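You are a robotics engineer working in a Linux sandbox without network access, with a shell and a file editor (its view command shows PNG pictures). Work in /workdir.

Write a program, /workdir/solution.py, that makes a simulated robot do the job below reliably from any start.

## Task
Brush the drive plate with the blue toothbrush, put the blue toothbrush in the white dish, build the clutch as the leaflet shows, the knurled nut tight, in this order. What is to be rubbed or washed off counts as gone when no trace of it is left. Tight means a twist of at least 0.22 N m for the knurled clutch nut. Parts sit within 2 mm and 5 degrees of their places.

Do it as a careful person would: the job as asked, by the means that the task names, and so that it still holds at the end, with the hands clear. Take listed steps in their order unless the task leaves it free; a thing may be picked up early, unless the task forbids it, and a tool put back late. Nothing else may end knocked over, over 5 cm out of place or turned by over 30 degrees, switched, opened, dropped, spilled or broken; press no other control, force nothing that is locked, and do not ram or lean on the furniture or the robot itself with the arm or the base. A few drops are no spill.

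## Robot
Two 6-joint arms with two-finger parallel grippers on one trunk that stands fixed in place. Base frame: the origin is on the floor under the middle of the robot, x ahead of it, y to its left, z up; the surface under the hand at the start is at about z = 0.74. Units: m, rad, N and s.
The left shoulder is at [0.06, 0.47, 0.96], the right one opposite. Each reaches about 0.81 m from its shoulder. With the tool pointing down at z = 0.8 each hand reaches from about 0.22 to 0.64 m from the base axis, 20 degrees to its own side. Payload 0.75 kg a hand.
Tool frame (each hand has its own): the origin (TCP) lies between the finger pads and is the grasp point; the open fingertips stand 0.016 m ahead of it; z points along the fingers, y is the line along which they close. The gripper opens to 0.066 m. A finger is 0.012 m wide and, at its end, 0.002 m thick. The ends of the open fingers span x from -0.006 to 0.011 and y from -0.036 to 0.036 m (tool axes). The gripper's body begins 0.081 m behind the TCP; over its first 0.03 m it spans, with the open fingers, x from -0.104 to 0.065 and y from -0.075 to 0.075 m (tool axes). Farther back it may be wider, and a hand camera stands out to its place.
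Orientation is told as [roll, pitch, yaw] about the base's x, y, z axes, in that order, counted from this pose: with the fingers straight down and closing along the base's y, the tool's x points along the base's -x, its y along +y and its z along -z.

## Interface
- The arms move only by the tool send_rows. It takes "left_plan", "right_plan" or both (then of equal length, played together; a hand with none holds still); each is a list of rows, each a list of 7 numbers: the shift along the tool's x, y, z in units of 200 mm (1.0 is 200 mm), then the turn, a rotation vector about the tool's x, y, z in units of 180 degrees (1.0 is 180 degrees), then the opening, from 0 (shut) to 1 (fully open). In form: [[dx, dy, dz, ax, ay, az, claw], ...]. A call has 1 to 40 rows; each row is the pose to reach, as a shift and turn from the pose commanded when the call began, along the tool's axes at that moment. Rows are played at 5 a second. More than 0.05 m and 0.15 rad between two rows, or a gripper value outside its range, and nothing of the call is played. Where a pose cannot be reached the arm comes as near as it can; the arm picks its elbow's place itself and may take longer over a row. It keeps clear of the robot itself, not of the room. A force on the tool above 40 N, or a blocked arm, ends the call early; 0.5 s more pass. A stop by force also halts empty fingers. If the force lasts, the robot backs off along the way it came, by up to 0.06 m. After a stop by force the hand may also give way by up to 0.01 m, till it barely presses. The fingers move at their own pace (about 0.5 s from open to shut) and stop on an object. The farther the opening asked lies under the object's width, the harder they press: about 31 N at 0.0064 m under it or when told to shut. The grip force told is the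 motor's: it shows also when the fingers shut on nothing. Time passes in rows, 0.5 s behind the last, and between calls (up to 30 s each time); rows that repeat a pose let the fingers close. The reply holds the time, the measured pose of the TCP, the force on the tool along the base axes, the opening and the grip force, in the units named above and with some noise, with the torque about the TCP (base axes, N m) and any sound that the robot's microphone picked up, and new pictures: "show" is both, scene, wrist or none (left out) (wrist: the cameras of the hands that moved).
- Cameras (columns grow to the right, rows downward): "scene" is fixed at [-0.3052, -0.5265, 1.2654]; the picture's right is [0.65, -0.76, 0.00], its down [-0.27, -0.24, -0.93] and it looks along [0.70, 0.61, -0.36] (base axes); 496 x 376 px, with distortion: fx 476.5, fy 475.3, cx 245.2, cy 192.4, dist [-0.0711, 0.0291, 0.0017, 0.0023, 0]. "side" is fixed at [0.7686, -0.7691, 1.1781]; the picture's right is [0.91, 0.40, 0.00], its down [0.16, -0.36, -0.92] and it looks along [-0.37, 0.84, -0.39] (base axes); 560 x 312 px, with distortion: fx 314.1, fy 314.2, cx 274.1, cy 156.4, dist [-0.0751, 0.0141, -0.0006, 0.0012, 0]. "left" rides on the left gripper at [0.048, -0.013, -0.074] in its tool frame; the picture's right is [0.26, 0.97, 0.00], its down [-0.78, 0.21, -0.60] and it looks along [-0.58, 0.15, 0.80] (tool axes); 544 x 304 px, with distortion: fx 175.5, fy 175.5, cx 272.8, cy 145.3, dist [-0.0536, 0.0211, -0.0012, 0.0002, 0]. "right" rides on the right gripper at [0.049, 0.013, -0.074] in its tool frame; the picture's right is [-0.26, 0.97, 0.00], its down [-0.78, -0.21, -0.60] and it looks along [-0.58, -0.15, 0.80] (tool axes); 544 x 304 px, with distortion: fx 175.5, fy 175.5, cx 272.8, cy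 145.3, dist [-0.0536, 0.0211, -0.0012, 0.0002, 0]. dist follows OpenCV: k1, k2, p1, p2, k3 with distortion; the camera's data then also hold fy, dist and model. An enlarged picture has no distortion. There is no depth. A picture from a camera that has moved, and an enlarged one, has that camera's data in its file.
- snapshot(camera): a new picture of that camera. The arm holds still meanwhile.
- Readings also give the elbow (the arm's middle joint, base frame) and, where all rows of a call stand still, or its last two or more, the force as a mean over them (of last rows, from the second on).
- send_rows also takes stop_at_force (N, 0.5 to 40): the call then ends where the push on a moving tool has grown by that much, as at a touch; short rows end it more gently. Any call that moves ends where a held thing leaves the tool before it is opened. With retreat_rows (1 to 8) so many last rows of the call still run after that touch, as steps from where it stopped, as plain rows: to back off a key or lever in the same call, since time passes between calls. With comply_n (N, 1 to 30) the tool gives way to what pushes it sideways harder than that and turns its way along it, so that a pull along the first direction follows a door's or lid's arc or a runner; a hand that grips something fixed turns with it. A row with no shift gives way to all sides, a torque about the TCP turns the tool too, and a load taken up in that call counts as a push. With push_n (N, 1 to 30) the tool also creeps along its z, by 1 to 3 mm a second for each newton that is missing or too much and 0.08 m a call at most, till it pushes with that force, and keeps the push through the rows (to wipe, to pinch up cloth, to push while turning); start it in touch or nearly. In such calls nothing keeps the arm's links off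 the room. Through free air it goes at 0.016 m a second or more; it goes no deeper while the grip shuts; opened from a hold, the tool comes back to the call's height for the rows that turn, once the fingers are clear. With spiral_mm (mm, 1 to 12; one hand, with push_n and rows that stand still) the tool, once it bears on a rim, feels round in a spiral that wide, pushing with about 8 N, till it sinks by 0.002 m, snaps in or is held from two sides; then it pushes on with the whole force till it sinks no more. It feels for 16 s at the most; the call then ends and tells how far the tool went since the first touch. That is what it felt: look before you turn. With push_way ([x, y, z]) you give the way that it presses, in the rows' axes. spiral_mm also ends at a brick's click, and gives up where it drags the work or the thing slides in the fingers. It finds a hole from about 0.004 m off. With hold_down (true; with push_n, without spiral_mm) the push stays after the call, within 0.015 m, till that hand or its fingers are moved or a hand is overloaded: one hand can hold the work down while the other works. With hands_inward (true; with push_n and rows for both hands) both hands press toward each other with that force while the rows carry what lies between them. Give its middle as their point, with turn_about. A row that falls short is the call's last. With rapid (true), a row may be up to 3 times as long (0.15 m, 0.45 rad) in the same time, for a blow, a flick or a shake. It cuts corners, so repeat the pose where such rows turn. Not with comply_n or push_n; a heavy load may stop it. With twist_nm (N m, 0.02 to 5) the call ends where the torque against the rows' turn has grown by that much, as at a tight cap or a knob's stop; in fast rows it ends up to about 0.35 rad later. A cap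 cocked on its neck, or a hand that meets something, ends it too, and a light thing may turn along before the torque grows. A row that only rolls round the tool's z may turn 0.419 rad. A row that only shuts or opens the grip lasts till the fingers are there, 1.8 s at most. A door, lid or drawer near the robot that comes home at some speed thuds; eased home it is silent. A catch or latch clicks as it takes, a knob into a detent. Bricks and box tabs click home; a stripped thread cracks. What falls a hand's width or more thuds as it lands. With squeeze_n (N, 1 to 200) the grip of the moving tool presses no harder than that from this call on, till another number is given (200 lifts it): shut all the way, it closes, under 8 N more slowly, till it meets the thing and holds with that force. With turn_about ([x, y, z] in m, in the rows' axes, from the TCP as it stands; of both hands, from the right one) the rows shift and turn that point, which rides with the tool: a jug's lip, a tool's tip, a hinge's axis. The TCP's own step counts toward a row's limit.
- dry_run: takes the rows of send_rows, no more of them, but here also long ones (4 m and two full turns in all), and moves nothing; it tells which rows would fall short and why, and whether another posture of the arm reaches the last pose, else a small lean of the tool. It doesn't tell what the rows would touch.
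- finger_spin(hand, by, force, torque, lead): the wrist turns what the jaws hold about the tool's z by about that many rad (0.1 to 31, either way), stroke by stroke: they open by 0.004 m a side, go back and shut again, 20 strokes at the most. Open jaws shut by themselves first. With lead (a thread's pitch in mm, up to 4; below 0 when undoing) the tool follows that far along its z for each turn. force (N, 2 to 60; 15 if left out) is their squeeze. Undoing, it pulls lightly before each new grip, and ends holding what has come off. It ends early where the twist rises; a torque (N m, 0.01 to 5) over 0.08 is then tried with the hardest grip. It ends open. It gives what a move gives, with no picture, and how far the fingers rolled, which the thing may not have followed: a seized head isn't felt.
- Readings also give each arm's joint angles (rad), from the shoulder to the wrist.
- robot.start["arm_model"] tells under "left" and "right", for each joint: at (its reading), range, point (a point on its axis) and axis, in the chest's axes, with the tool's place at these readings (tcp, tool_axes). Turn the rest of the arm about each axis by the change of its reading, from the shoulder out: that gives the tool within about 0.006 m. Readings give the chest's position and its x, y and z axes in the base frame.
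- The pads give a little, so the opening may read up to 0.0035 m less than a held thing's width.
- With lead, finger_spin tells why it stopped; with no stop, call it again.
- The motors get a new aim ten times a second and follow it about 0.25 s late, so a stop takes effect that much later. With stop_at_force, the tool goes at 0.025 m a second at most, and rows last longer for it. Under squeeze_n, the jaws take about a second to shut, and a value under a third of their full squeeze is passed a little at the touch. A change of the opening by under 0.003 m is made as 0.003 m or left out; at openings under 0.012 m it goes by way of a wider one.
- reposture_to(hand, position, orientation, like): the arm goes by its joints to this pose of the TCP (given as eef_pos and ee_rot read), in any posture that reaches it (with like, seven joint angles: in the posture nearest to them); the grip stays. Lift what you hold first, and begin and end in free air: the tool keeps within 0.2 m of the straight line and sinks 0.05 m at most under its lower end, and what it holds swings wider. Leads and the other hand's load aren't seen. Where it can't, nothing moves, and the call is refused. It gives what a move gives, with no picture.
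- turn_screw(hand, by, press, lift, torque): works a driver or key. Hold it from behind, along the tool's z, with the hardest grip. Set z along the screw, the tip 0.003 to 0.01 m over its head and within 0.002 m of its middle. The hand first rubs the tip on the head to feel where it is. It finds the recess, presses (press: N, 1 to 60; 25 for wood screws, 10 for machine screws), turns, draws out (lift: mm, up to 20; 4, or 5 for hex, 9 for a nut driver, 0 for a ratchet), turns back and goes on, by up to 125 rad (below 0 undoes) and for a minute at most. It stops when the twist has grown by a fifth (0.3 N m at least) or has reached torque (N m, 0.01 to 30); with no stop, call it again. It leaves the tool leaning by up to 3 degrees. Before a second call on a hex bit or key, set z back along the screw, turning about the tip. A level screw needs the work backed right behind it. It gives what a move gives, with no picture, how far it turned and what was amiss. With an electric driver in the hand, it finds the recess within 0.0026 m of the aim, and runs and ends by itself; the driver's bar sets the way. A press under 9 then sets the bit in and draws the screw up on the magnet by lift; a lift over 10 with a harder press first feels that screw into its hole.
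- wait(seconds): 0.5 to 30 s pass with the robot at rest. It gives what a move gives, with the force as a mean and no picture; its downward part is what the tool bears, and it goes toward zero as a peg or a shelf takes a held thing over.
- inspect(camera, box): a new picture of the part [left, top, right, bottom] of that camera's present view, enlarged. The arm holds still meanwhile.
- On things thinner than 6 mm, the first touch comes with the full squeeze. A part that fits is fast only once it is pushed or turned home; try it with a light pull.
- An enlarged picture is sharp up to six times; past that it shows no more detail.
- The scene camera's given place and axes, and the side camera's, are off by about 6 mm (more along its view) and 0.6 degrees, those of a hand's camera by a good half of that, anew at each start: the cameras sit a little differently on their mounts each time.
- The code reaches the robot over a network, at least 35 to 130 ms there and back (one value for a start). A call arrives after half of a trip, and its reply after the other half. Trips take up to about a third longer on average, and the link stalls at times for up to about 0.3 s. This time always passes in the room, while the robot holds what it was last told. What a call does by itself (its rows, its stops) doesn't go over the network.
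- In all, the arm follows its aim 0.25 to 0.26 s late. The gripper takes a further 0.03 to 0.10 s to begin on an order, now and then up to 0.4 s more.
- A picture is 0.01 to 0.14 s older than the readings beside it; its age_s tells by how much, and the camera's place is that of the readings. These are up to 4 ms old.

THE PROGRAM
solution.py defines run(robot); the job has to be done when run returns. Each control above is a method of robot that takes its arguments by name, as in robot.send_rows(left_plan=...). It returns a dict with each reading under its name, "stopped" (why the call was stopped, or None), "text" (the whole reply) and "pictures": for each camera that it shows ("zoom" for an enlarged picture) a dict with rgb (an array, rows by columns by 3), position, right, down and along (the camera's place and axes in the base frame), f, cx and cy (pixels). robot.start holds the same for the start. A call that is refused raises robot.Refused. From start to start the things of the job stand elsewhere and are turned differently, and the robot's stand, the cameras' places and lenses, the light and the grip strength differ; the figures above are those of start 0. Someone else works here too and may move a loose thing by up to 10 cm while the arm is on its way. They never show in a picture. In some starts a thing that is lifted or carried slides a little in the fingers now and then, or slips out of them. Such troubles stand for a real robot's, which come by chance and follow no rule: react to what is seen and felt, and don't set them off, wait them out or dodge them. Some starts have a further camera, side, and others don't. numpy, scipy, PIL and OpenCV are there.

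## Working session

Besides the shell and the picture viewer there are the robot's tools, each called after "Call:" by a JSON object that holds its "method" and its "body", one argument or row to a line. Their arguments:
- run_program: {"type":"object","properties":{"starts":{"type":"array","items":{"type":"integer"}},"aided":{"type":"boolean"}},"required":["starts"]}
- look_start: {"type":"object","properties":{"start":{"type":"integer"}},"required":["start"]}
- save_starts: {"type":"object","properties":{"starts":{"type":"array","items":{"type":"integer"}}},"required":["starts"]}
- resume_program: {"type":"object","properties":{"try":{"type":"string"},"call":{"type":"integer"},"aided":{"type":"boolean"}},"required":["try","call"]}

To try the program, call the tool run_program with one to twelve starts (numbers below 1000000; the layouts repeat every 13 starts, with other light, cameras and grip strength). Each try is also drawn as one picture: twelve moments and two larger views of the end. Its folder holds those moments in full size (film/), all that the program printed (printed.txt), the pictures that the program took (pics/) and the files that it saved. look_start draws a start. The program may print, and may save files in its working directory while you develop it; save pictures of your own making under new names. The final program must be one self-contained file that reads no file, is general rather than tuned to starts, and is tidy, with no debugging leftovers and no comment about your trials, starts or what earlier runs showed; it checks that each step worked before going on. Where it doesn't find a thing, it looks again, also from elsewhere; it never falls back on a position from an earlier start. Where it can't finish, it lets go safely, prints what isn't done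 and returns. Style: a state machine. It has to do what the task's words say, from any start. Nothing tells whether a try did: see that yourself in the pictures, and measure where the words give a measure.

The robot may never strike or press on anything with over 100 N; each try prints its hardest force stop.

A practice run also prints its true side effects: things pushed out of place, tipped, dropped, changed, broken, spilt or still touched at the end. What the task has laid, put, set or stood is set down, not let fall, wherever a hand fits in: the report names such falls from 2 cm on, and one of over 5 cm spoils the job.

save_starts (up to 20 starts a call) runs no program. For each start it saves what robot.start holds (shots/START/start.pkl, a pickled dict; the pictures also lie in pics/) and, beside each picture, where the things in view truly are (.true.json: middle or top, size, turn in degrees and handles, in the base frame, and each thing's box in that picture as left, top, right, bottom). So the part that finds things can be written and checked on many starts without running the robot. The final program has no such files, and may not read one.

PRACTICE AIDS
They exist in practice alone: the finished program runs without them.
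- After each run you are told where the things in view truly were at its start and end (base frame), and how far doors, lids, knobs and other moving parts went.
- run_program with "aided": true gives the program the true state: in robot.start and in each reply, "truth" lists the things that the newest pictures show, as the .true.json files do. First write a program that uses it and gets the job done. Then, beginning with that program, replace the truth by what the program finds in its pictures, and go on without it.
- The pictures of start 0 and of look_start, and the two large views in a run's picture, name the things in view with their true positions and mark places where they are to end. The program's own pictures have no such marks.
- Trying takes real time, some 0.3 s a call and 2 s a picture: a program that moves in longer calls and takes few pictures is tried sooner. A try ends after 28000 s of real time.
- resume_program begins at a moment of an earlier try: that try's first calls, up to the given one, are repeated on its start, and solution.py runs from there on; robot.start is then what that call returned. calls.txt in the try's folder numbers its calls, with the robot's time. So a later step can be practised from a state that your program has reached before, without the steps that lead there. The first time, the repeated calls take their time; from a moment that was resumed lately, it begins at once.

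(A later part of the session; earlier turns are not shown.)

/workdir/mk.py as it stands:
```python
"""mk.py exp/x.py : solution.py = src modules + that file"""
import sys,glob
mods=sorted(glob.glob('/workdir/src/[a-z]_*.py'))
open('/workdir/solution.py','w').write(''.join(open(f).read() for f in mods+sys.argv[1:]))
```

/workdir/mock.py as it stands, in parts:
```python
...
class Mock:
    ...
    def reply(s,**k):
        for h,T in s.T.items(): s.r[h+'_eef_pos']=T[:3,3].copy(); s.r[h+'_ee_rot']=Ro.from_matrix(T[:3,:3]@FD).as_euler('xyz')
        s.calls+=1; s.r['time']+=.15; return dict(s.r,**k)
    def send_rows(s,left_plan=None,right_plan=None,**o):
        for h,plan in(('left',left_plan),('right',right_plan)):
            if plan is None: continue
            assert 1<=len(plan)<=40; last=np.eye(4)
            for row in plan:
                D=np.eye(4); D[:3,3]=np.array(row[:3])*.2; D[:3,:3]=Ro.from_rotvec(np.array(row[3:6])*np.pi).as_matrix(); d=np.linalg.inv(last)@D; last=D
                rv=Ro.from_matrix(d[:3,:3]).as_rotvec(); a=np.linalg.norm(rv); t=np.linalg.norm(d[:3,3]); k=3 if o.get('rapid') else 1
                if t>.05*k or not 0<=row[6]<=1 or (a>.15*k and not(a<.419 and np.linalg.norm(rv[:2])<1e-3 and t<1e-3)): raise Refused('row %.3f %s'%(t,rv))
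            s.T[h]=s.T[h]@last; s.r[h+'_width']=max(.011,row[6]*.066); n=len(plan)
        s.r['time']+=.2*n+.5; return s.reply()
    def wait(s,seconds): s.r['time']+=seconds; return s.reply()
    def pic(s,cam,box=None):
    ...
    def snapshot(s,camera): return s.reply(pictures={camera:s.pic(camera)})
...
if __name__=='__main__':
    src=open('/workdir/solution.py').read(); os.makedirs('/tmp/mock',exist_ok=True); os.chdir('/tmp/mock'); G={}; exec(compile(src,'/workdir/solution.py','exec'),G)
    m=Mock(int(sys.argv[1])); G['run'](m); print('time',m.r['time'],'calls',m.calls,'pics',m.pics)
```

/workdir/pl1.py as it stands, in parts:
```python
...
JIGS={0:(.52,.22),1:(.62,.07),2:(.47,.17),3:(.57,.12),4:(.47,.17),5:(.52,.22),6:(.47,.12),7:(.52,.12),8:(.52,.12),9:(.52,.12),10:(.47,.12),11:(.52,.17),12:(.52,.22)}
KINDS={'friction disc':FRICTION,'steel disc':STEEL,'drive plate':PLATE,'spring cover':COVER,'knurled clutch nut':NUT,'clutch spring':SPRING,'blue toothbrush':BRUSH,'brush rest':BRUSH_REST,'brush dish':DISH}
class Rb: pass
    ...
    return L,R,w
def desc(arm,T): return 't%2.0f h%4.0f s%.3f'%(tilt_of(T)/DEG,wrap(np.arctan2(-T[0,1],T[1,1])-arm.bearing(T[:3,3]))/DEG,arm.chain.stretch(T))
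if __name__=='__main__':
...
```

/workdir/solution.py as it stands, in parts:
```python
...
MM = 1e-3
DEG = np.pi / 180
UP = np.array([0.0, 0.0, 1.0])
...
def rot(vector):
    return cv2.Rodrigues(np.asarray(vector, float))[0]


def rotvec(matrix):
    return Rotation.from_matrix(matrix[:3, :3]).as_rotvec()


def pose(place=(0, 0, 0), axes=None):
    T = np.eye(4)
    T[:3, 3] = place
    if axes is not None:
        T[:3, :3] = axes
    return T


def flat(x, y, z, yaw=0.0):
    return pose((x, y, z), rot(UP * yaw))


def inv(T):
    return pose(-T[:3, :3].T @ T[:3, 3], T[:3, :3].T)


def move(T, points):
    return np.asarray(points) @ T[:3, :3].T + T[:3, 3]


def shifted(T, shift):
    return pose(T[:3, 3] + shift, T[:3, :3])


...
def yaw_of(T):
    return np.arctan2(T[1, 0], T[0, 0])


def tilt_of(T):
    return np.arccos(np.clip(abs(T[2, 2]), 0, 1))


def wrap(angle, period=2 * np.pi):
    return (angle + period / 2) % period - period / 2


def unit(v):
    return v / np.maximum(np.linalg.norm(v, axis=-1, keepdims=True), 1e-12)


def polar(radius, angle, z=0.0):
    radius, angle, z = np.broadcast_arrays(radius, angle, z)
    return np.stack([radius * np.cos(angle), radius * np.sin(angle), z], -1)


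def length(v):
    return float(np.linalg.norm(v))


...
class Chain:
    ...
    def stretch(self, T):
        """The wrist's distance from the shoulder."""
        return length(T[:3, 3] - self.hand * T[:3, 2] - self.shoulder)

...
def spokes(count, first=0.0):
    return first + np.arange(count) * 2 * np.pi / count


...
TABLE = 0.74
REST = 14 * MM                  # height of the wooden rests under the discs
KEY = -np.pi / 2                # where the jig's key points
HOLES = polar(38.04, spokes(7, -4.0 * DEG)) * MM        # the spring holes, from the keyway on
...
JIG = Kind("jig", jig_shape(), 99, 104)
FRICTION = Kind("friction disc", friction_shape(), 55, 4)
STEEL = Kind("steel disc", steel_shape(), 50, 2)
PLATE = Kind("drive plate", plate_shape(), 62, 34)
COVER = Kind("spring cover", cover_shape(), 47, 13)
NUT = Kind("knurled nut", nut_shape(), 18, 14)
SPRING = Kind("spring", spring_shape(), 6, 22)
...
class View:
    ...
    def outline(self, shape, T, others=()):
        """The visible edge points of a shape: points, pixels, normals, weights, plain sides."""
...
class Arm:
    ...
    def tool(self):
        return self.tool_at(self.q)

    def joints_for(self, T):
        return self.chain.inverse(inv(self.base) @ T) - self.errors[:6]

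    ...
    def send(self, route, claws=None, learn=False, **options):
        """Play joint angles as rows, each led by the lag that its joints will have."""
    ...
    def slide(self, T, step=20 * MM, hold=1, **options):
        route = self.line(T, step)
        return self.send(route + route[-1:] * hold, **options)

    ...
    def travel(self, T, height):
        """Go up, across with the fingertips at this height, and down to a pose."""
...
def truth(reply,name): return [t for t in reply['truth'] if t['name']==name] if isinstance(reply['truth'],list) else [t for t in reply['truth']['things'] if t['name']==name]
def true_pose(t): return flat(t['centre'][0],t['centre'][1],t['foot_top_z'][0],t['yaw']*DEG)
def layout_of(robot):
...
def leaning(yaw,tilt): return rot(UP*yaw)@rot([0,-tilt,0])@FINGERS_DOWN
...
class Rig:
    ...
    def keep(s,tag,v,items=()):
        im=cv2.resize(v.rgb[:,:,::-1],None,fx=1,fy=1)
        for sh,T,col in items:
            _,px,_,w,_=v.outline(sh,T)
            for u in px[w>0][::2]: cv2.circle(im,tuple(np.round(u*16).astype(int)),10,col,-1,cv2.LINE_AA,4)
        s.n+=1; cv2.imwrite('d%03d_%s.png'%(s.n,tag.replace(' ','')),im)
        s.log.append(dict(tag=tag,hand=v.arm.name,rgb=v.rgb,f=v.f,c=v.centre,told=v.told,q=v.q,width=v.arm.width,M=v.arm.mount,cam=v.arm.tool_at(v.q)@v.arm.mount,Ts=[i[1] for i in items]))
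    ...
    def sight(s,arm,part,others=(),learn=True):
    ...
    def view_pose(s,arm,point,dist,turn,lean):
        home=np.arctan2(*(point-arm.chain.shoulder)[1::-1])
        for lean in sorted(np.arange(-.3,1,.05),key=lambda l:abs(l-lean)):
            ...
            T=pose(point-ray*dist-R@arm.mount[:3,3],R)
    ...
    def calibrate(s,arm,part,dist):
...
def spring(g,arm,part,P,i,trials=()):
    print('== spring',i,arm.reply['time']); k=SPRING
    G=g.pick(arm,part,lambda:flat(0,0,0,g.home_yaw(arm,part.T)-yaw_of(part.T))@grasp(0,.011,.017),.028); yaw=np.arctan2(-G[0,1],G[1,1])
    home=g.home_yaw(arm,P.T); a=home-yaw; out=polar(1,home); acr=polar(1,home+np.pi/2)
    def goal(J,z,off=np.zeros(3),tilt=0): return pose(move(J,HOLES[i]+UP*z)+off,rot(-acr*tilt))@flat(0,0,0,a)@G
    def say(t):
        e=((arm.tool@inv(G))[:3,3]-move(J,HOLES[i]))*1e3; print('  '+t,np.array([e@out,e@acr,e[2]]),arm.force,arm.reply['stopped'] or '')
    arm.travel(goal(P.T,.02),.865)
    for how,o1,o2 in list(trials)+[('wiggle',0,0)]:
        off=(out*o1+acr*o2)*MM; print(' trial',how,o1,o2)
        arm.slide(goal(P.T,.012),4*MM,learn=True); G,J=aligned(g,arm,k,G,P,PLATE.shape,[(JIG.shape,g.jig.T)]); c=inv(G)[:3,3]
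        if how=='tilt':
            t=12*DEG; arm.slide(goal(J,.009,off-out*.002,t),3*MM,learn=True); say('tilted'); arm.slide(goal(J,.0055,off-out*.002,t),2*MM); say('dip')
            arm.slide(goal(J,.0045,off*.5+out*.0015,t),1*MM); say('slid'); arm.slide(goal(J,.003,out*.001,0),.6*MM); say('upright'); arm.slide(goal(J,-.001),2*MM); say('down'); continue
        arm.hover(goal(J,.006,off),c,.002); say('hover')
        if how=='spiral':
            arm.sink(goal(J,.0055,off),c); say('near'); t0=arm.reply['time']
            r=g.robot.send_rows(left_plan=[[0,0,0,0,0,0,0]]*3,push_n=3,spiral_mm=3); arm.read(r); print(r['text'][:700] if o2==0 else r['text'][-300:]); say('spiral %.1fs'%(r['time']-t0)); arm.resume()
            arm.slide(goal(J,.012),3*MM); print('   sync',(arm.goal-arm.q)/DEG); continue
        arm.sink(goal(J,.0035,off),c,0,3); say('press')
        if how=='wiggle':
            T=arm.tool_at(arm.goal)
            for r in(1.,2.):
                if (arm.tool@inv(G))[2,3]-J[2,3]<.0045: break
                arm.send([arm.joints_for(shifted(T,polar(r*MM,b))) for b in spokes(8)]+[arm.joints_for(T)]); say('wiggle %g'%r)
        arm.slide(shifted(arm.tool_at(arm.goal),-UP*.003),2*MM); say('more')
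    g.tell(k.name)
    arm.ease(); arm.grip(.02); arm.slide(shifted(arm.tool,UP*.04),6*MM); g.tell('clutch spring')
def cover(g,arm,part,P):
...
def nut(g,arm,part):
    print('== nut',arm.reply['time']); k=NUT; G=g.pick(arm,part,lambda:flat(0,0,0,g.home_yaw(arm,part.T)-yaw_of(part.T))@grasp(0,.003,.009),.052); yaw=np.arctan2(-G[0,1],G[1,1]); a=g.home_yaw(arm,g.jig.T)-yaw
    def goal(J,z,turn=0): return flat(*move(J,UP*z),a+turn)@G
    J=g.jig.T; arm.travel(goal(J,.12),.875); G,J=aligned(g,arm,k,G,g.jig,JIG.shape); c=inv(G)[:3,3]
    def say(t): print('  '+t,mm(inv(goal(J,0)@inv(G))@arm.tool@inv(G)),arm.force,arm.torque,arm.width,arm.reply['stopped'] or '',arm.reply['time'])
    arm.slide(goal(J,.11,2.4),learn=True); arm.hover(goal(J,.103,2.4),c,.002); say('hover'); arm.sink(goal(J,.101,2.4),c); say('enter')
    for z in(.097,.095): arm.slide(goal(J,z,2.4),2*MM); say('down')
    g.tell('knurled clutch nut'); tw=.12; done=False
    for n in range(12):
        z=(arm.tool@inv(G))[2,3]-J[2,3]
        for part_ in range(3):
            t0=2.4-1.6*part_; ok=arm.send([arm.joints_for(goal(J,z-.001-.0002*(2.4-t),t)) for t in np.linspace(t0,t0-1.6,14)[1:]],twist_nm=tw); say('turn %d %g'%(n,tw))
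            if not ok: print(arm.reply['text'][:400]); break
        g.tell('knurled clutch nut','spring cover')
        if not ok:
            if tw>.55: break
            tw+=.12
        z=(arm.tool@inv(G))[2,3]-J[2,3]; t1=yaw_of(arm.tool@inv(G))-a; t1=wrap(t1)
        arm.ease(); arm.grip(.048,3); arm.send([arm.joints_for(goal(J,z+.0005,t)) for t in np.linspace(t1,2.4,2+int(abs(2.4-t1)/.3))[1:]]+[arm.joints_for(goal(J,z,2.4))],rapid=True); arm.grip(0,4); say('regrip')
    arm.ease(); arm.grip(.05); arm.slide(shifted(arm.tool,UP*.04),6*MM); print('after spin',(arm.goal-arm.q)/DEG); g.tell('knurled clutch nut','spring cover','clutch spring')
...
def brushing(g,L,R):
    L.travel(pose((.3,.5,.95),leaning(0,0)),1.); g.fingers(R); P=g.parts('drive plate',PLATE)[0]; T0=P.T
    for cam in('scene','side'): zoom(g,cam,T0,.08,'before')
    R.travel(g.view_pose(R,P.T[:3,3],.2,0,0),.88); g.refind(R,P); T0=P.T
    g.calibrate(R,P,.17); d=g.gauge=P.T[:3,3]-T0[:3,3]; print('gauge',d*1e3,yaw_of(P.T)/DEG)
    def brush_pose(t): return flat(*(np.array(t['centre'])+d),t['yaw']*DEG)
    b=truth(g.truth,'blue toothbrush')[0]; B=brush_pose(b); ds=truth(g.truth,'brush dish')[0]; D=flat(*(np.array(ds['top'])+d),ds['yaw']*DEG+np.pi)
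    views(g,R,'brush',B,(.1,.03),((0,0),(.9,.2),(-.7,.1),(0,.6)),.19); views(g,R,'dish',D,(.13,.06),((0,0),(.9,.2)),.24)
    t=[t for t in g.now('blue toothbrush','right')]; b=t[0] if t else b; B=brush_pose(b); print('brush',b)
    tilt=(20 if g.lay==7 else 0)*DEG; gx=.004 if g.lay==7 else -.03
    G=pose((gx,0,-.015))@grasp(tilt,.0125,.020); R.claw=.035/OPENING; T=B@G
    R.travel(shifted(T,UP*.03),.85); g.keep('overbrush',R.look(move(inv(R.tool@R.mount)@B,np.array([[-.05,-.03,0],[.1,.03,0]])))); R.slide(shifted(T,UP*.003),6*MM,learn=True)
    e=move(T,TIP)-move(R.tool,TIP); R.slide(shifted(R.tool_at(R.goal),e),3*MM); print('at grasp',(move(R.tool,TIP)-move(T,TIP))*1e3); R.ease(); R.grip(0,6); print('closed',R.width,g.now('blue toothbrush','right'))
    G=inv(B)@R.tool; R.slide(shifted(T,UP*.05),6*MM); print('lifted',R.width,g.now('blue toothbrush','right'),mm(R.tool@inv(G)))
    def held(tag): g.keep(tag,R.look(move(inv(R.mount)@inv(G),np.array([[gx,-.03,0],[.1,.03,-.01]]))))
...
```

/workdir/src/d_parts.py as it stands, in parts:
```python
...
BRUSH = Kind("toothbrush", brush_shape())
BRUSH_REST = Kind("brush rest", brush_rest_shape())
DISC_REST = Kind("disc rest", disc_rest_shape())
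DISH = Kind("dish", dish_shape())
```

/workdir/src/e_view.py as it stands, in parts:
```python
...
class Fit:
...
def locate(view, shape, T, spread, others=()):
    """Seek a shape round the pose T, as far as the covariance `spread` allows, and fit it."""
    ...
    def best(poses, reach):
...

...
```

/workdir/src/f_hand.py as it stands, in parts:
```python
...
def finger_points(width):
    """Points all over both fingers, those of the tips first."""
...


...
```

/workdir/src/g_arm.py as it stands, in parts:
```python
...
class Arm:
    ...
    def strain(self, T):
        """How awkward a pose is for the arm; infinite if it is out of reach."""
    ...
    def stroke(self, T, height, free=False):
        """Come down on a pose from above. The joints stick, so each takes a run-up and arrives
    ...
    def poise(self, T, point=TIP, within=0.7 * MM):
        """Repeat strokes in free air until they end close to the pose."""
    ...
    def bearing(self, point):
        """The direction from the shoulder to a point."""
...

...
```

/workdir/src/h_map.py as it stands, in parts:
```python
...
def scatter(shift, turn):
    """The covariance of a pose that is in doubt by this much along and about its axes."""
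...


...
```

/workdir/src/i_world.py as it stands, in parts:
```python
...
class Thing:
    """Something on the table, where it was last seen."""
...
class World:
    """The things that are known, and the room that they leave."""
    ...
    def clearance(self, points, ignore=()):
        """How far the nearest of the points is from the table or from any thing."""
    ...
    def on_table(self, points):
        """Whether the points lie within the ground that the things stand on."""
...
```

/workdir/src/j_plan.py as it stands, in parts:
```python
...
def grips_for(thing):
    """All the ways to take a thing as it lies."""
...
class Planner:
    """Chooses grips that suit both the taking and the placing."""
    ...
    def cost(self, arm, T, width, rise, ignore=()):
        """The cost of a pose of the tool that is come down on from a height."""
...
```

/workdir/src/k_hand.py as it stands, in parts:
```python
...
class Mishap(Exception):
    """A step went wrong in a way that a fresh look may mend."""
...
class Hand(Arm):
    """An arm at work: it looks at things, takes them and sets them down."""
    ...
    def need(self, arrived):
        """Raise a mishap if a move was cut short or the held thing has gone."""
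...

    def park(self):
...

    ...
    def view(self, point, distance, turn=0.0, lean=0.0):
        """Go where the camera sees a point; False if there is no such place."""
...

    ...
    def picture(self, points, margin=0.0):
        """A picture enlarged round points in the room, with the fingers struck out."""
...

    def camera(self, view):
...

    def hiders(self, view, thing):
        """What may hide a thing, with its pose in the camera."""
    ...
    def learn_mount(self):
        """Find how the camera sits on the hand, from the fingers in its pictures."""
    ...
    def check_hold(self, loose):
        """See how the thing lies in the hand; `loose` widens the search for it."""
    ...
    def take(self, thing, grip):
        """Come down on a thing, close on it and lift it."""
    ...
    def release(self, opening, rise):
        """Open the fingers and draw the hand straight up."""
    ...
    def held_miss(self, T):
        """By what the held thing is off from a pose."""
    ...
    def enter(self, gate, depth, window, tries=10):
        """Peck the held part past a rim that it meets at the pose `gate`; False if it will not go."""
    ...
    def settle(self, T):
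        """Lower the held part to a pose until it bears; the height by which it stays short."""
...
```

```bash
cd /workdir; cat > src/m_job.py <<'E'


# ----------------------------------------------------------------------------- the job

HUB_TOP, SHAFT_TOP, STUD_TOP = 55 * MM, 88.5 * MM, 102.5 * MM
# The parts in the leaflet's order, with the heights of their undersides on the jig.
STEPS = ([(FRICTION, 45.8 * MM), (STEEL, 49.8 * MM), (FRICTION, 51.8 * MM), (PLATE, 55.8 * MM)]
         + [(SPRING, 55.8 * MM)] * 7 + [(COVER, 77.8 * MM), (NUT, 90.8 * MM)])


class Job:
    """The state machine. Each state is a method that returns the next one."""

    def __init__(self, robot):
        self.robot, self.world = robot, World()
        self.planner = Planner(self.world)
        self.left, self.right = (self.hand(name) for name in ("left", "right"))
        self.step = 0

    def hand(self, name):
        return Hand(self.robot, name, self.world)

    # -- finding

    def approach(self, hand, thing):
        """Look at a thing from close by."""
        distance = 0.12 + 0.8 * min(thing.kind.radius, 0.1)
        if not hand.view(thing.middle, distance):
            return False
        if hand.sight(thing, 8 * MM, 8 * DEG):
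            if thing.rest:
                thing.rest.T = flat(*thing.T[:2, 3], TABLE, yaw_of(thing.rest.T))
            return True
        return False

    # -- brushing

    def scrub_arcs(self, plate, grasp):
        """Poses of the tool along arcs round the plate's hub."""
        hand, centre = self.right, plate.T[:3, 3]
        home, arcs = hand.bearing(centre), []
        fingers = move(grasp, finger_points(hand.width))
        for radius in np.array([29, 37, 45, 53]) * MM:
            for side in (1, -1):
                arc, aside = [], 0.0
                for angle in np.arange(np.pi + 0.15, -0.2, -8 * MM / radius):
                    toe = centre + polar(radius, home + side * angle, 6.15 * MM)
                    while aside < 80 * DEG:
                        T = flat(*toe, home - side * aside) @ pose(axes=rot([0, self.pitch, 0])) @ pose(-BRUSH_TOE)
                        points = move(inv(plate.T) @ T, np.r_[fingers, BRUSH.points]) + UP * 6 * MM
                        if PLATE.shape.distance(points).min() > 3.5 * MM:
                            break
                        aside += 3 * DEG
                    if aside >= 80 * DEG or hand.strain(T @ grasp) == np.inf:
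                        break
                    arc.append(T @ grasp)
                arcs.append(arc)
        return arcs

    # -- building

    def places(self, kind, height):
        """The poses in which a part may be put on the jig."""
        jig = self.world.one(JIG).T
        if kind in WALL_GRIPS:
            count = round(2 * np.pi / kind.shape.period)
            return [jig @ flat(0, 0, HUB_TOP + 2 * MM, yaw) for yaw in spokes(count, KEY)]
        if kind is PLATE:
            return [jig @ flat(0, 0, height, KEY)]
        if kind is SPRING:
            holes = move(self.world.one(PLATE).T, HOLES)
            standing = [spring.T[:3, 3] for spring in self.world.all(SPRING) if spring.fitted]
            return [flat(*hole, yaw) for hole in holes for yaw in HEADINGS
                    if all(length(hole - other) > 10 * MM for other in standing)]
        return [jig @ flat(0, 0, height, yaw) for yaw in HEADINGS]

    def above(self, kind, height):
        """How high over its place a part has to be to clear the stud."""
        return 18 * MM if kind is SPRING else STUD_TOP + 8 * MM - (HUB_TOP if kind in WALL_GRIPS else height)

    def line_up(self, base, place, rim):
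        """Hold the part just over the rim that it has to pass, and see both from there.
        `place` gives the part's pose at a height, from the pose of its base."""
        hand = self.left
        for loose in (1.0,):
            hand.need(hand.poise(place(rim + 4 * MM) @ hand.grasp, inv(hand.grasp)[:3, 3]))
            hand.check_hold(loose)
            hand.sight(base, 0.7 * MM, 0.4 * DEG)
        hand.need(hand.poise(place(rim + 4 * MM) @ hand.grasp, inv(hand.grasp)[:3, 3]))

    def fit_disc(self, place, height):
        """The inner finger stops on the hub, so the disc goes on with its far side low and drops the rest."""
        hand, jig = self.left, self.world.one(JIG)
        yaw = yaw_of(inv(jig.T) @ place)

        def dipped(lift):
            tips = move(hand.grasp, finger_points(hand.width)[:16])
            near = unit(np.r_[tips.mean(0)[:2], 0])
            inner = (tips @ near).min()
            top = HUB_TOP + max(0.0, 0.6 * MM - tips[:, 2].min())
            dip = np.clip((top - height - 0.8 * MM) / (inner + 50 * MM), 0, 5 * DEG)
            tilted = pose(UP * (top - dip * inner + lift), rot(np.cross(near, UP) * dip))
            return jig.T @ flat(0, 0, 0, yaw) @ tilted

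        hand.need(hand.slide(dipped(18 * MM) @ hand.grasp, 8 * MM))
        self.line_up(jig, dipped, 4 * MM)
        bias = np.zeros(3)
        for attempt in range(8):
            hand.need(hand.stroke(shifted(dipped(-0.5 * MM), bias) @ hand.grasp, 10 * MM))
            miss = hand.held_miss(dipped(0))
            hand.note("disc", miss, yaw_of(inv(dipped(0)) @ hand.tool @ inv(hand.grasp)), dipped(0))
            if length(miss[:2]) < (0.5 + 0.05 * attempt) * MM and miss[2] < (1.2 + 0.1 * attempt) * MM:
                break
            bias[:2] -= 0.5 * miss[:2]
        hand.release(hand.width + 6 * MM, STUD_TOP - HUB_TOP + 10 * MM)
        return jig.T @ flat(0, 0, height, yaw)

    def fit_plate(self, place, height):
        hand, jig = self.left, self.world.one(JIG)

        def at(z):
            return jig.T @ flat(0, 0, z, KEY)

        self.line_up(jig, at, STUD_TOP)
        if not (hand.enter(at(STUD_TOP), 6 * MM, 2 * MM) and hand.enter(at(SHAFT_TOP), 6 * MM, 1.2 * MM)):
            raise Mishap("the drive plate does not go onto the shaft")
        if hand.settle(at(height)) > 2.5 * MM:
            raise Mishap("the drive plate does not go home")
        hand.release(hand.width + 10 * MM, 40 * MM)
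        return at(height)

    def fit_spring(self, place, height):
        hand, plate = self.left, self.world.one(PLATE)
        hole = inv(plate.T) @ place

        def at(z):
            return flat(*move(plate.T, hole[:3, 3] * [1, 1, 0] + UP * z), yaw_of(place))

        self.line_up(plate, at, 6 * MM)
        if not hand.enter(at(5.8 * MM), 4.5 * MM, 0.9 * MM):
            raise Mishap("the spring does not go into its hole")
        hand.settle(at(1.5 * MM))
        hand.release(hand.width + 8 * MM, 40 * MM)
        return at(0)

    def fit_cover(self, place, height):
        hand, jig, plate = self.left, self.world.one(JIG), self.world.one(PLATE)

        def at(z):
            return flat(*move(jig.T, UP * z), yaw_of(place))

        rim = plate.T[2, 3] - jig.T[2, 3] + PLATE.height
        hand.need(hand.slide(at(rim + 12 * MM) @ hand.grasp, 6 * MM))
        self.line_up(jig, at, rim)
        if not hand.enter(at(rim), 5 * MM, 1.2 * MM):
            raise Mishap("the spring cover does not go over the hub")
        if hand.settle(at(height)) > 2.5 * MM:
            raise Mishap("the spring cover does not go home")
        hand.release(hand.width + 10 * MM, 35 * MM)
        return at(height)

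    def turning_range(self, grasp, yaw):
        """The yaws between which the hand can turn the nut."""
        hand, jig = self.left, self.world.one(JIG).T

        def free(angle):
            T = flat(*move(jig, UP * 91 * MM), angle) @ grasp
            return (self.planner.cost(hand, T, 46 * MM, 8 * MM, self.world.all(NUT)) < 6
                    and abs(wrap(np.arctan2(-T[0, 1], T[1, 1]) - hand.bearing(jig[:3, 3]))) < 2.4)

        ends = []
        for way in (5 * DEG, -5 * DEG):
            angle = yaw
            while free(angle + way) and abs(angle - yaw) < 2 * np.pi:
                angle += way
            ends.append(angle)
        return ends
E
cat > exp/dev2.py <<'E'

import pickle, time, builtins, traceback
np.set_printoptions(precision=2,suppress=True,linewidth=170)
_out=open('out.txt','w')
def print(*a,**k): builtins.print(*a,**k,file=_out,flush=True)
JIGS={0:(.52,.22),1:(.62,.07),2:(.47,.17),3:(.57,.12),4:(.47,.17),5:(.52,.22),6:(.47,.12),7:(.52,.12),8:(.52,.12),9:(.52,.12),10:(.47,.12),11:(.52,.17),12:(.52,.22)}
PLATES={0:376,1:462,2:371,3:454,4:346,5:409,6:339,7:358,8:406,9:402,10:337,11:414,12:358}
NAMES={FRICTION:'friction disc',STEEL:'steel disc',PLATE:'drive plate',COVER:'spring cover',NUT:'knurled clutch nut',SPRING:'clutch spring',BRUSH:'blue toothbrush',BRUSH_REST:'brush rest',DISH:'brush dish'}
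def truth(reply,name):
    t=reply.get('truth',[]); t=t if isinstance(t,list) else t['things']
    return [x for x in t if x['name']==name]
def layout_of(robot):
    p=truth(robot.start,'drive plate')[0]; k=[k for k in PLATES if abs(PLATES[k]-p['centre'][0]*1e3)<1.1]
    return k[0] if len(k)==1 else (7 if p['centre'][1]<0 else 12)
def mm(T): return np.r_[T[:3,3]*1e3,rotvec(T)/DEG]
def true_pose(kind,t):
    c=t.get('centre',t.get('top')); z=TABLE if kind in(BRUSH,DISH,BRUSH_REST) else t['foot_top_z'][0]
    return flat(c[0],c[1],z,t['yaw']*DEG+(np.pi/2 if kind is DISH else 0))
LOG=[]
class DevHand(Hand):
    gauge=np.zeros(3)
    def read(self,reply):
        super().read(reply)
        odd=[l for l in reply.get('text','').split('\n') if l and not l.startswith(('time','left_','right_','chest','left joints','right joints'))]
        if odd and reply is not self.robot.start: print('   TEXT',' | '.join(odd)[:300])
    def keep(s,tag,v,items=(),**more):
        im=v.rgb[:,:,::-1].copy()
        for sh,T,col in items:
            _,px,_,w,_=v.outline(sh,T)
            for u in px[w>0][::2]: cv2.circle(im,tuple(np.round(u*16).astype(int)),10,col,-1,cv2.LINE_AA,4)
        cv2.imwrite('d%03d_%s.png'%(len(LOG),tag.replace(' ','')),im)
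        LOG.append(dict(tag=tag,hand=s.name,rgb=v.rgb,f=v.f,c=v.centre,told=v.told,q=v.q,width=s.width,M=s.mount,cam=s.camera(v),Ts=[i[1] for i in items],**more))
    def note(s,what,*a):
        if what in('sight','hold'):
            v,kind,fit,T=a; s.keep(what+'_'+kind.name,v,[(kind.shape,fit.T,(0,255,255))],prior=T)
            print('  %d %s %s %.2f %.2f %d'%(len(LOG)-1,what,kind.name,fit.score,fit.share,fit.count),mm(inv(T)@s.camera(v)@fit.T),'w%.1f'%(s.width*1e3) if what=='hold' else '')
        elif what=='disc': print('  disc',a[0]*1e3,'yaw %.1f dip %.1f'%(a[1]/DEG,tilt_of(a[2])/DEG),s.force)
        else: print('  '+what,*[np.array(x)*1e3 for x in a],s.force,'w%.1f'%(s.width*1e3))
    def now(s,name,cam=None): return truth(s.robot.snapshot(camera=cam or s.name),name)
def desc(arm,T): return 't%2.0f h%4.0f s%.3f'%(tilt_of(T)/DEG,wrap(np.arctan2(-T[0,1],T[1,1])-arm.bearing(T[:3,3]))/DEG,arm.chain.stretch(inv(arm.base)@T))
E
cat > exp/e7.py <<'E'

class Dev(Job):
    pitch=2*DEG
    def hand(s,name): return DevHand(s.robot,name,s.world)
    def tell(s,hand,kind,near=None):
        c=np.array(JIGS[s.lay]); ts=hand.now(NAMES[kind])
        if near is not None: ts=[t for t in ts if length(np.array(t['centre'][:2])+hand.gauge[:2]-near[:2])<.012]
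        print('  TRUTH',kind.name,[(np.round((np.array(t['centre'])-[*c,TABLE])*1e3).astype(int).tolist(),t['yaw'],t['tilt']) for t in ts if length(np.array(t['centre'][:2])-c)<.07])
    def survey(s):
        w=s.world; s.lay=layout_of(s.robot); w.things.append(Thing(JIG,flat(*JIGS[s.lay],TABLE))); L,R=s.left,s.right
        for k,n in NAMES.items():
            for t in truth(s.robot.start,n):
                T=true_pose(k,t); th=Thing(k,T,TABLE+REST*(k in WALL_GRIPS)); w.things.append(th)
                if k in WALL_GRIPS: th.rest=Thing(DISC_REST,flat(*T[:2,3],TABLE,yaw_of(T))); w.things.append(th.rest)
        R.claw=L.claw=1; R.park()
        for h,pts in((L,[(x,y) for y in(.56,.27,-.02) for x in((.33,.5,.67) if y!=.27 else (.67,.5,.33))]),(R,[(x,y) for y in(-.33,-.04) for x in((.33,.5,.67) if y<-.1 else (.67,.5,.33))])):
            for p in pts:
                p=np.r_[p,TABLE]
                if not h.view(p,.34,wrap(-h.bearing(p))*.8,.15): print('no view',p); continue
                if p[0]==.33 and abs(p[1])>.3: h.learn_mount()
                v=h.picture(p[None]+[[.11,.2,0],[.11,-.2,0],[-.11,.17,0],[-.11,-.17,0]]); h.keep('survey',v,truth=h.now and s.robot.snapshot(camera=h.name)['truth'] if False else None)
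            base=w.one(JIG if h is L else PLATE)
            if h is R: s.refind(R,base)
            T0=base.T.copy(); print('calibrated',h.calibrate(base,.23 if h is L else .17)); h.gauge=base.spot.T[:3,3]-T0[:3,3]; h.gauge[2]=0; print('gauge',h.gauge*1e3,h.reply['time'])
            for th in w.things:
                right=th.kind in(BRUSH,DISH,BRUSH_REST)
                if th is not base and right==(h is R) and th.kind is not PLATE: th.T=shifted(th.T,h.gauge)
            h.park()
    def refind(s,hand,th):
        ts=[t for t in hand.now(NAMES[th.kind]) if length(np.array(t.get('centre',t.get('top'))[:2])-JIGS[s.lay])>.07]
        if not ts: return
        T=min((shifted(true_pose(th.kind,t),hand.gauge) for t in ts),key=lambda T:length(T[:2,3]-th.T[:2,3])); d=length(T[:2,3]-th.T[:2,3])
        if d>.015 or abs(wrap(yaw_of(T)-yaw_of(th.T),th.kind.shape.period or 1e-9))>.15: print('  MOVED',th.kind.name,mm(th.T),mm(T)); th.T=T; th.spot=None; return True
    def approach(s,hand,th):
        for _ in range(3):
            if super().approach(hand,th): return True
            s.refind(hand,th)
        raise Mishap('not seen')
    def watch(s,tag):
        L=s.left; P=s.world.one(PLATE); s.right.travel(s.wait_pose)
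        if not hasattr(s,'watch_pose'): s.watch_pose=L.view_pose(P.T[:3,3]-s.right.gauge+L.gauge,.19,0,.1)
        L.travel(s.watch_pose); L.stroke(s.watch_pose,.009,True); t=L.now('drive plate')[0]; th=Thing(PLATE,shifted(true_pose(PLATE,t),L.gauge),None); print(' watch',tag,t['centre'],t['yaw'],L.reply['time'])
        w=s.world.things; w.remove(P); L.sight(th,4*MM,2*DEG); w.append(P); LOG[-1]['tag']='watch'; L.park()
        T=shifted(true_pose(PLATE,t),s.right.gauge)
        if length(T[:2,3]-P.T[:2,3])>.003: P.T=flat(*T[:2,3],P.T[2,3],yaw_of(T))
    def brushing(s):
        R,w=s.right,s.world; B=w.one(BRUSH); P=w.one(PLATE); s.approach(R,w.one(DISH)); s.approach(R,B); R.sight(w.one(BRUSH_REST),3*MM,2*DEG)
        grip=grips_for(B)[3]; print('brush grip',desc(R,B.T@grip.T)); R.take(B,grip); print(R.now('blue toothbrush'))
        s.wait_pose=pose((.33,-.42,.86),leaning(.2,.43)); s.watch('before'); s.watch('before')
        for n in range(4):
            arcs=s.scrub_arcs(P,R.grasp); print('pass',n,[len(a) for a in arcs],R.reply['time'])
            for arc in arcs:
                R.travel(shifted(arc[0],UP*.012)) if arc is arcs[0] else R.slide(shifted(arc[0],UP*.008),8*MM,learn=.05)
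                if arc is arcs[0]:
                    R.poise(shifted(arc[0],UP*.005))
                    if n==0:
                        for z in(2,0,-2,-4,-6):
                            R.slide(shifted(arc[0],UP*z*MM),2*MM); print('  probe',z,R.miss(arc[0])*1e3,R.force)
                        R.check_hold(1); R.slide(shifted(arc[0],UP*.008),4*MM)
                d=(2.5 if s.lay==7 else 1.5)*MM; R.slide(shifted(arc[0],-UP*d),3*MM); m0=R.miss(arc[0])*1e3
                way=[R.joints_for(shifted(T,-UP*d)) for T in arc]
                if s.lay==7 or n<2: R.send(way); m1=R.miss(arc[-1])*1e3; f1=R.force; R.send(way[::-1])
                else: R.send(way+way[::-1],push_n=2,push_way=list(-UP@R.aim[:3,:3])); m1=f1=0
                print('  arc',m0,m1,f1,R.miss(arc[0])*1e3,R.force,'w%.1f'%(R.width*1e3)); R.slide(shifted(arc[0],UP*.008),5*MM)
            R.slide(shifted(R.tool,UP*.03),8*MM); R.check_hold(1); print([(t['centre'],t['yaw'],t['tilt']) for t in R.now('blue toothbrush')],mm(R.tool@inv(R.grasp))); s.watch('after')
        D=w.one(DISH); s.refind(R,D); yaw=yaw_of(D.T); yaw=wrap(yaw,np.pi); T=flat(*D.T[:2,3],TABLE+.001,yaw)@pose(BRUSH_TOE,rot([0,0*DEG,0]))@pose(-BRUSH_TOE)
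        print('put',desc(R,T@R.grasp)); R.travel(shifted(T,UP*.025)@R.grasp); R.stroke(T@R.grasp,.012); print(R.held_miss(T)*1e3,R.force,R.now('blue toothbrush')); R.release(.03,.05); print(R.now('blue toothbrush'))
        R.claw=1; R.view(D.T[:3,3],.24); R.keep('indish',R.picture(D.points,.01)); R.park(); P.T=shifted(P.T,s.left.gauge-R.gauge); P.spot=None
    def relay(s,th):
        R,L,w=s.right,s.left,s.world; L.park(); th.T=shifted(th.T,R.gauge-L.gauge); th.spot=None; s.approach(R,th)
        spots=[np.array([x,y,TABLE]) for x in np.arange(.26,.6,.02) for y in np.arange(-.2,.2,.02)]
        spots=[p for p in spots if w.on_table(p+polar(.05,spokes(8))) and w.clearance(p+np.r_[polar(.06,spokes(24),.012),polar(.03,spokes(12),.012)],[th])>.0119]
        spots.sort(key=lambda p:max(length(p-L.chain.shoulder),length(p-R.chain.shoulder))); print('spots',len(spots),spots[:1])
        g,p,c=s.planner.best(R,th,[flat(*(spots[0]+UP*.002),a) for a in HEADINGS]); print('relay',desc(R,th.T@g.T),desc(R,p@g.T),c,g.flush)
        R.take(th,g); low=max(0,-move(R.grasp,finger_points(R.width))[:,2].min()); p=flat(*p[:2,3],TABLE+low,yaw_of(p)); R.travel(shifted(p,UP*.015)@R.grasp); R.stroke(p@R.grasp,.01); print('  set',R.held_miss(p)*1e3,R.force)
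        R.release(R.width+.008,.04); R.park(); th.T=flat(*(p[:2,3]+L.gauge[:2]-R.gauge[:2]),TABLE,yaw_of(p)); th.level=TABLE
    def nut(s,place,height):
        L,jig=s.left,s.world.one(JIG); hi,lo=s.turning_range(L.grasp,yaw_of(place)); print('range',hi/DEG,lo/DEG)
        def at(z,a=hi): return flat(*move(jig.T,UP*z),a)
        L.slide(at(.112)@L.grasp,10*MM,learn=.3); s.line_up(jig,at,STUD_TOP); print('entered',L.enter(at(STUD_TOP),5*MM,1*MM)); L.slide(at(.096)@L.grasp,2*MM); print('  down',L.held_miss(at(0))*1e3,L.force); s.tell(L,NUT)
        G=L.grasp; tw=.12; stops=0
        def say(t): print('  '+t,L.held_miss(at(0))*1e3,'yaw %.0f'%(wrap(yaw_of(L.tool@inv(G))-hi,2*np.pi)/DEG),L.force,L.torque,'w%.1f'%(L.width*1e3),L.reply['time'])
        for n in range(40):
            z=L.held_miss(at(0))[2]; step=.13 if stops==0 else .03
            A=np.arange(hi,lo if stops==0 else max(lo,hi-1.),-step)[1:]; ok=L.send([L.joints_for(at(z-.0008-.0002*(hi-a),a)@G) for a in A],twist_nm=tw); say('turn %d %g %s'%(n,tw,ok))
            if n%2==0 or not ok: s.tell(L,NUT)
            if not ok:
                r=s.robot.wait(seconds=.6); print('   mean',r['left_torque'],r['left_wrist_force']); stops+=1
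                if stops>4: break
                tw=(.12,.2,.3,.4,.5)[stops]
            elif stops and n>25: break
            z=L.held_miss(at(0))[2]; a1=hi-(hi-yaw_of(L.tool@inv(G)))%(2*np.pi)
            if a1<lo-.3: a1=hi
            L.grip(.046,3); L.send([L.joints_for(at(z+.0005,a)@G) for a in np.linspace(a1,hi+.03,2+int(abs(hi-a1)/.35))[1:]]+[L.joints_for(at(z)@G)]*2,rapid=True); L.grip(0,4); say('regrip')
        L.release(.05,.04); return at(height)
    def build(s):
        L,w=s.left,s.world
        for kind,height in STEPS:
            loose=[t for t in w.all(kind) if not t.fitted]
            if not loose: continue
            th=max(loose,key=lambda t:length(t.T[:3,3]-L.chain.shoulder)); print('==',kind.name,L.reply['time'])
            if s.planner.best(L,th,s.places(kind,height),s.above(kind,height))[0] is None: s.relay(th)
            for attempt in range(3):
                try:
                    s.approach(L,th); g,p,c=s.planner.best(L,th,s.places(kind,height),s.above(kind,height)); print(' plan',desc(L,th.T@g.T),'|',desc(L,p@g.T),'%.1f w%.0f'%(c,g.width*1e3),g.flush); L.take(th,g); break
                except Mishap as e: print('MISHAP',e)
            else: return
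            L.travel(shifted(p,UP*s.above(kind,height))@L.grasp); L.check_hold(2)
            fit={FRICTION:s.fit_disc,STEEL:s.fit_disc,PLATE:s.fit_plate,SPRING:s.fit_spring,COVER:s.fit_cover,NUT:s.nut}[kind]
            T=fit(p,height); th.T=T; th.fitted=True; L.claw=1; L.view(th.middle,.12+.8*kind.radius,0,.1); v=L.picture(th.points,.01)
            f=locate(v,kind.shape,inv(L.camera(v))@T,scatter(np.array([1,1,2.5])*MM,np.array([2,2,3])*DEG),L.hiders(v,th)); L.note('sight',v,kind,f,T); s.tell(L,kind,T[:3,3])
            if kind is PLATE: L.sight(th,1*MM,1*DEG)
        for k in(SPRING,COVER,NUT): s.tell(L,k)
        L.park()
def run(robot):
    j=Dev(robot)
    try:
        j.survey()
        if j.lay in(7,10): j.brushing()
        if j.lay!=10: j.build()
    except Exception: print(traceback.format_exc())
    finally: pickle.dump(dict(log=LOG,errors={a.name:a.errors for a in(j.left,j.right)},gauge={a.name:a.gauge for a in(j.left,j.right)},start=robot.start),open('log.pkl','wb'))
E
python3 - <<'E'
s=open('/workdir/exp/e7.py').read()
s=s.replace("h.keep('survey',v,truth=h.now and s.robot.snapshot(camera=h.name)['truth'] if False else None)","h.keep('survey',v)")
open('/workdir/exp/e7.py','w').write(s)
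s=open('/workdir/mock.py').read()
s=s.replace("G['run'](m); print(","""
    if len(sys.argv)>2:
        def fake(view,shape,T,spread,others=()):
            f=G['Fit'](T,.9,100,np.eye(6)*1e6); f.score=.5; return f
        G['locate']=fake
    G['run'](m); print(""").replace("exec(compile(src,'/workdir/solution.py','exec'),G)\n    m=Mock(int(sys.argv[1])); \n","exec(compile(src,'/workdir/solution.py','exec'),G)\n    m=Mock(int(sys.argv[1]))\n")
s=s.replace("s.r[h+'_width']=max(.011,row[6]*.066); n=len(plan)","s.r[h+'_width']=row[6]*.066 if row[6]>0 else s.closed(h); n=len(plan)")
s=s.replace("    def wait(s","""    def closed(s,h):
        f=sys._getframe()
        while f:
            if f.f_code.co_name=='take' and 'grip' in f.f_locals: s.w=f.f_locals['grip'].width
            f=f.f_back
        return s.w
    def wait(s""")
s=s.replace("s.calls+=1; s.r['time']+=.15; return dict(s.r,**k)","s.calls+=1; s.r['time']+=.15; s.r['text']=''; s.r['stopped']=None; return dict(s.r,**k)")
open('/workdir/mock.py','w').write(s)
E
python3 mk.py exp/dev2.py exp/e7.py; time python3 mock.py 7 fake; grep -vE "^  [0-9]+ (sight|hold)|^  (take|arc|peck|turn|regrip|TRUTH)" /tmp/mock/out.txt | cut -c1-200 | head -90
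```

```text
time 0.0 calls 0 pics 0
Traceback (most recent call last):
  File "/workdir/solution.py", line 1703, in run
    j.survey()
    ~~~~~~~~^^
  File "/workdir/solution.py", line 1600, in survey
    R.claw=L.claw=1; R.park()
                     ~~~~~~^^
  File "/workdir/solution.py", line 1187, in park
    self.travel(pose(self.chain.shoulder + [0.24, 0.04 * side, -0.02], leaning(0.15 * side, 0)))
    ~~~~~~~~~~~^^^^^^^^^^^^^^^^^^^^^^^^^^^^^^^^^^^^^^^^^^^^^^^^^^^^^^^^^^^^^^^^^^^^^^^^^^^^^^^^^
  File "/workdir/solution.py", line 1171, in travel
    route = self.line(way[0], 15 * MM) + [self.joints_for(way[0])] * (lifts[0] > 10 * MM)
                                         ~~~~~~~~~~~~~~~~~~~~~~~~~~^~~~~~~~~~~~~~~~~~~~~~
TypeError: can't multiply sequence by non-int of type 'numpy.bool'

real	0m0.520s
user	0m0.586s
sys	0m0.060s
```

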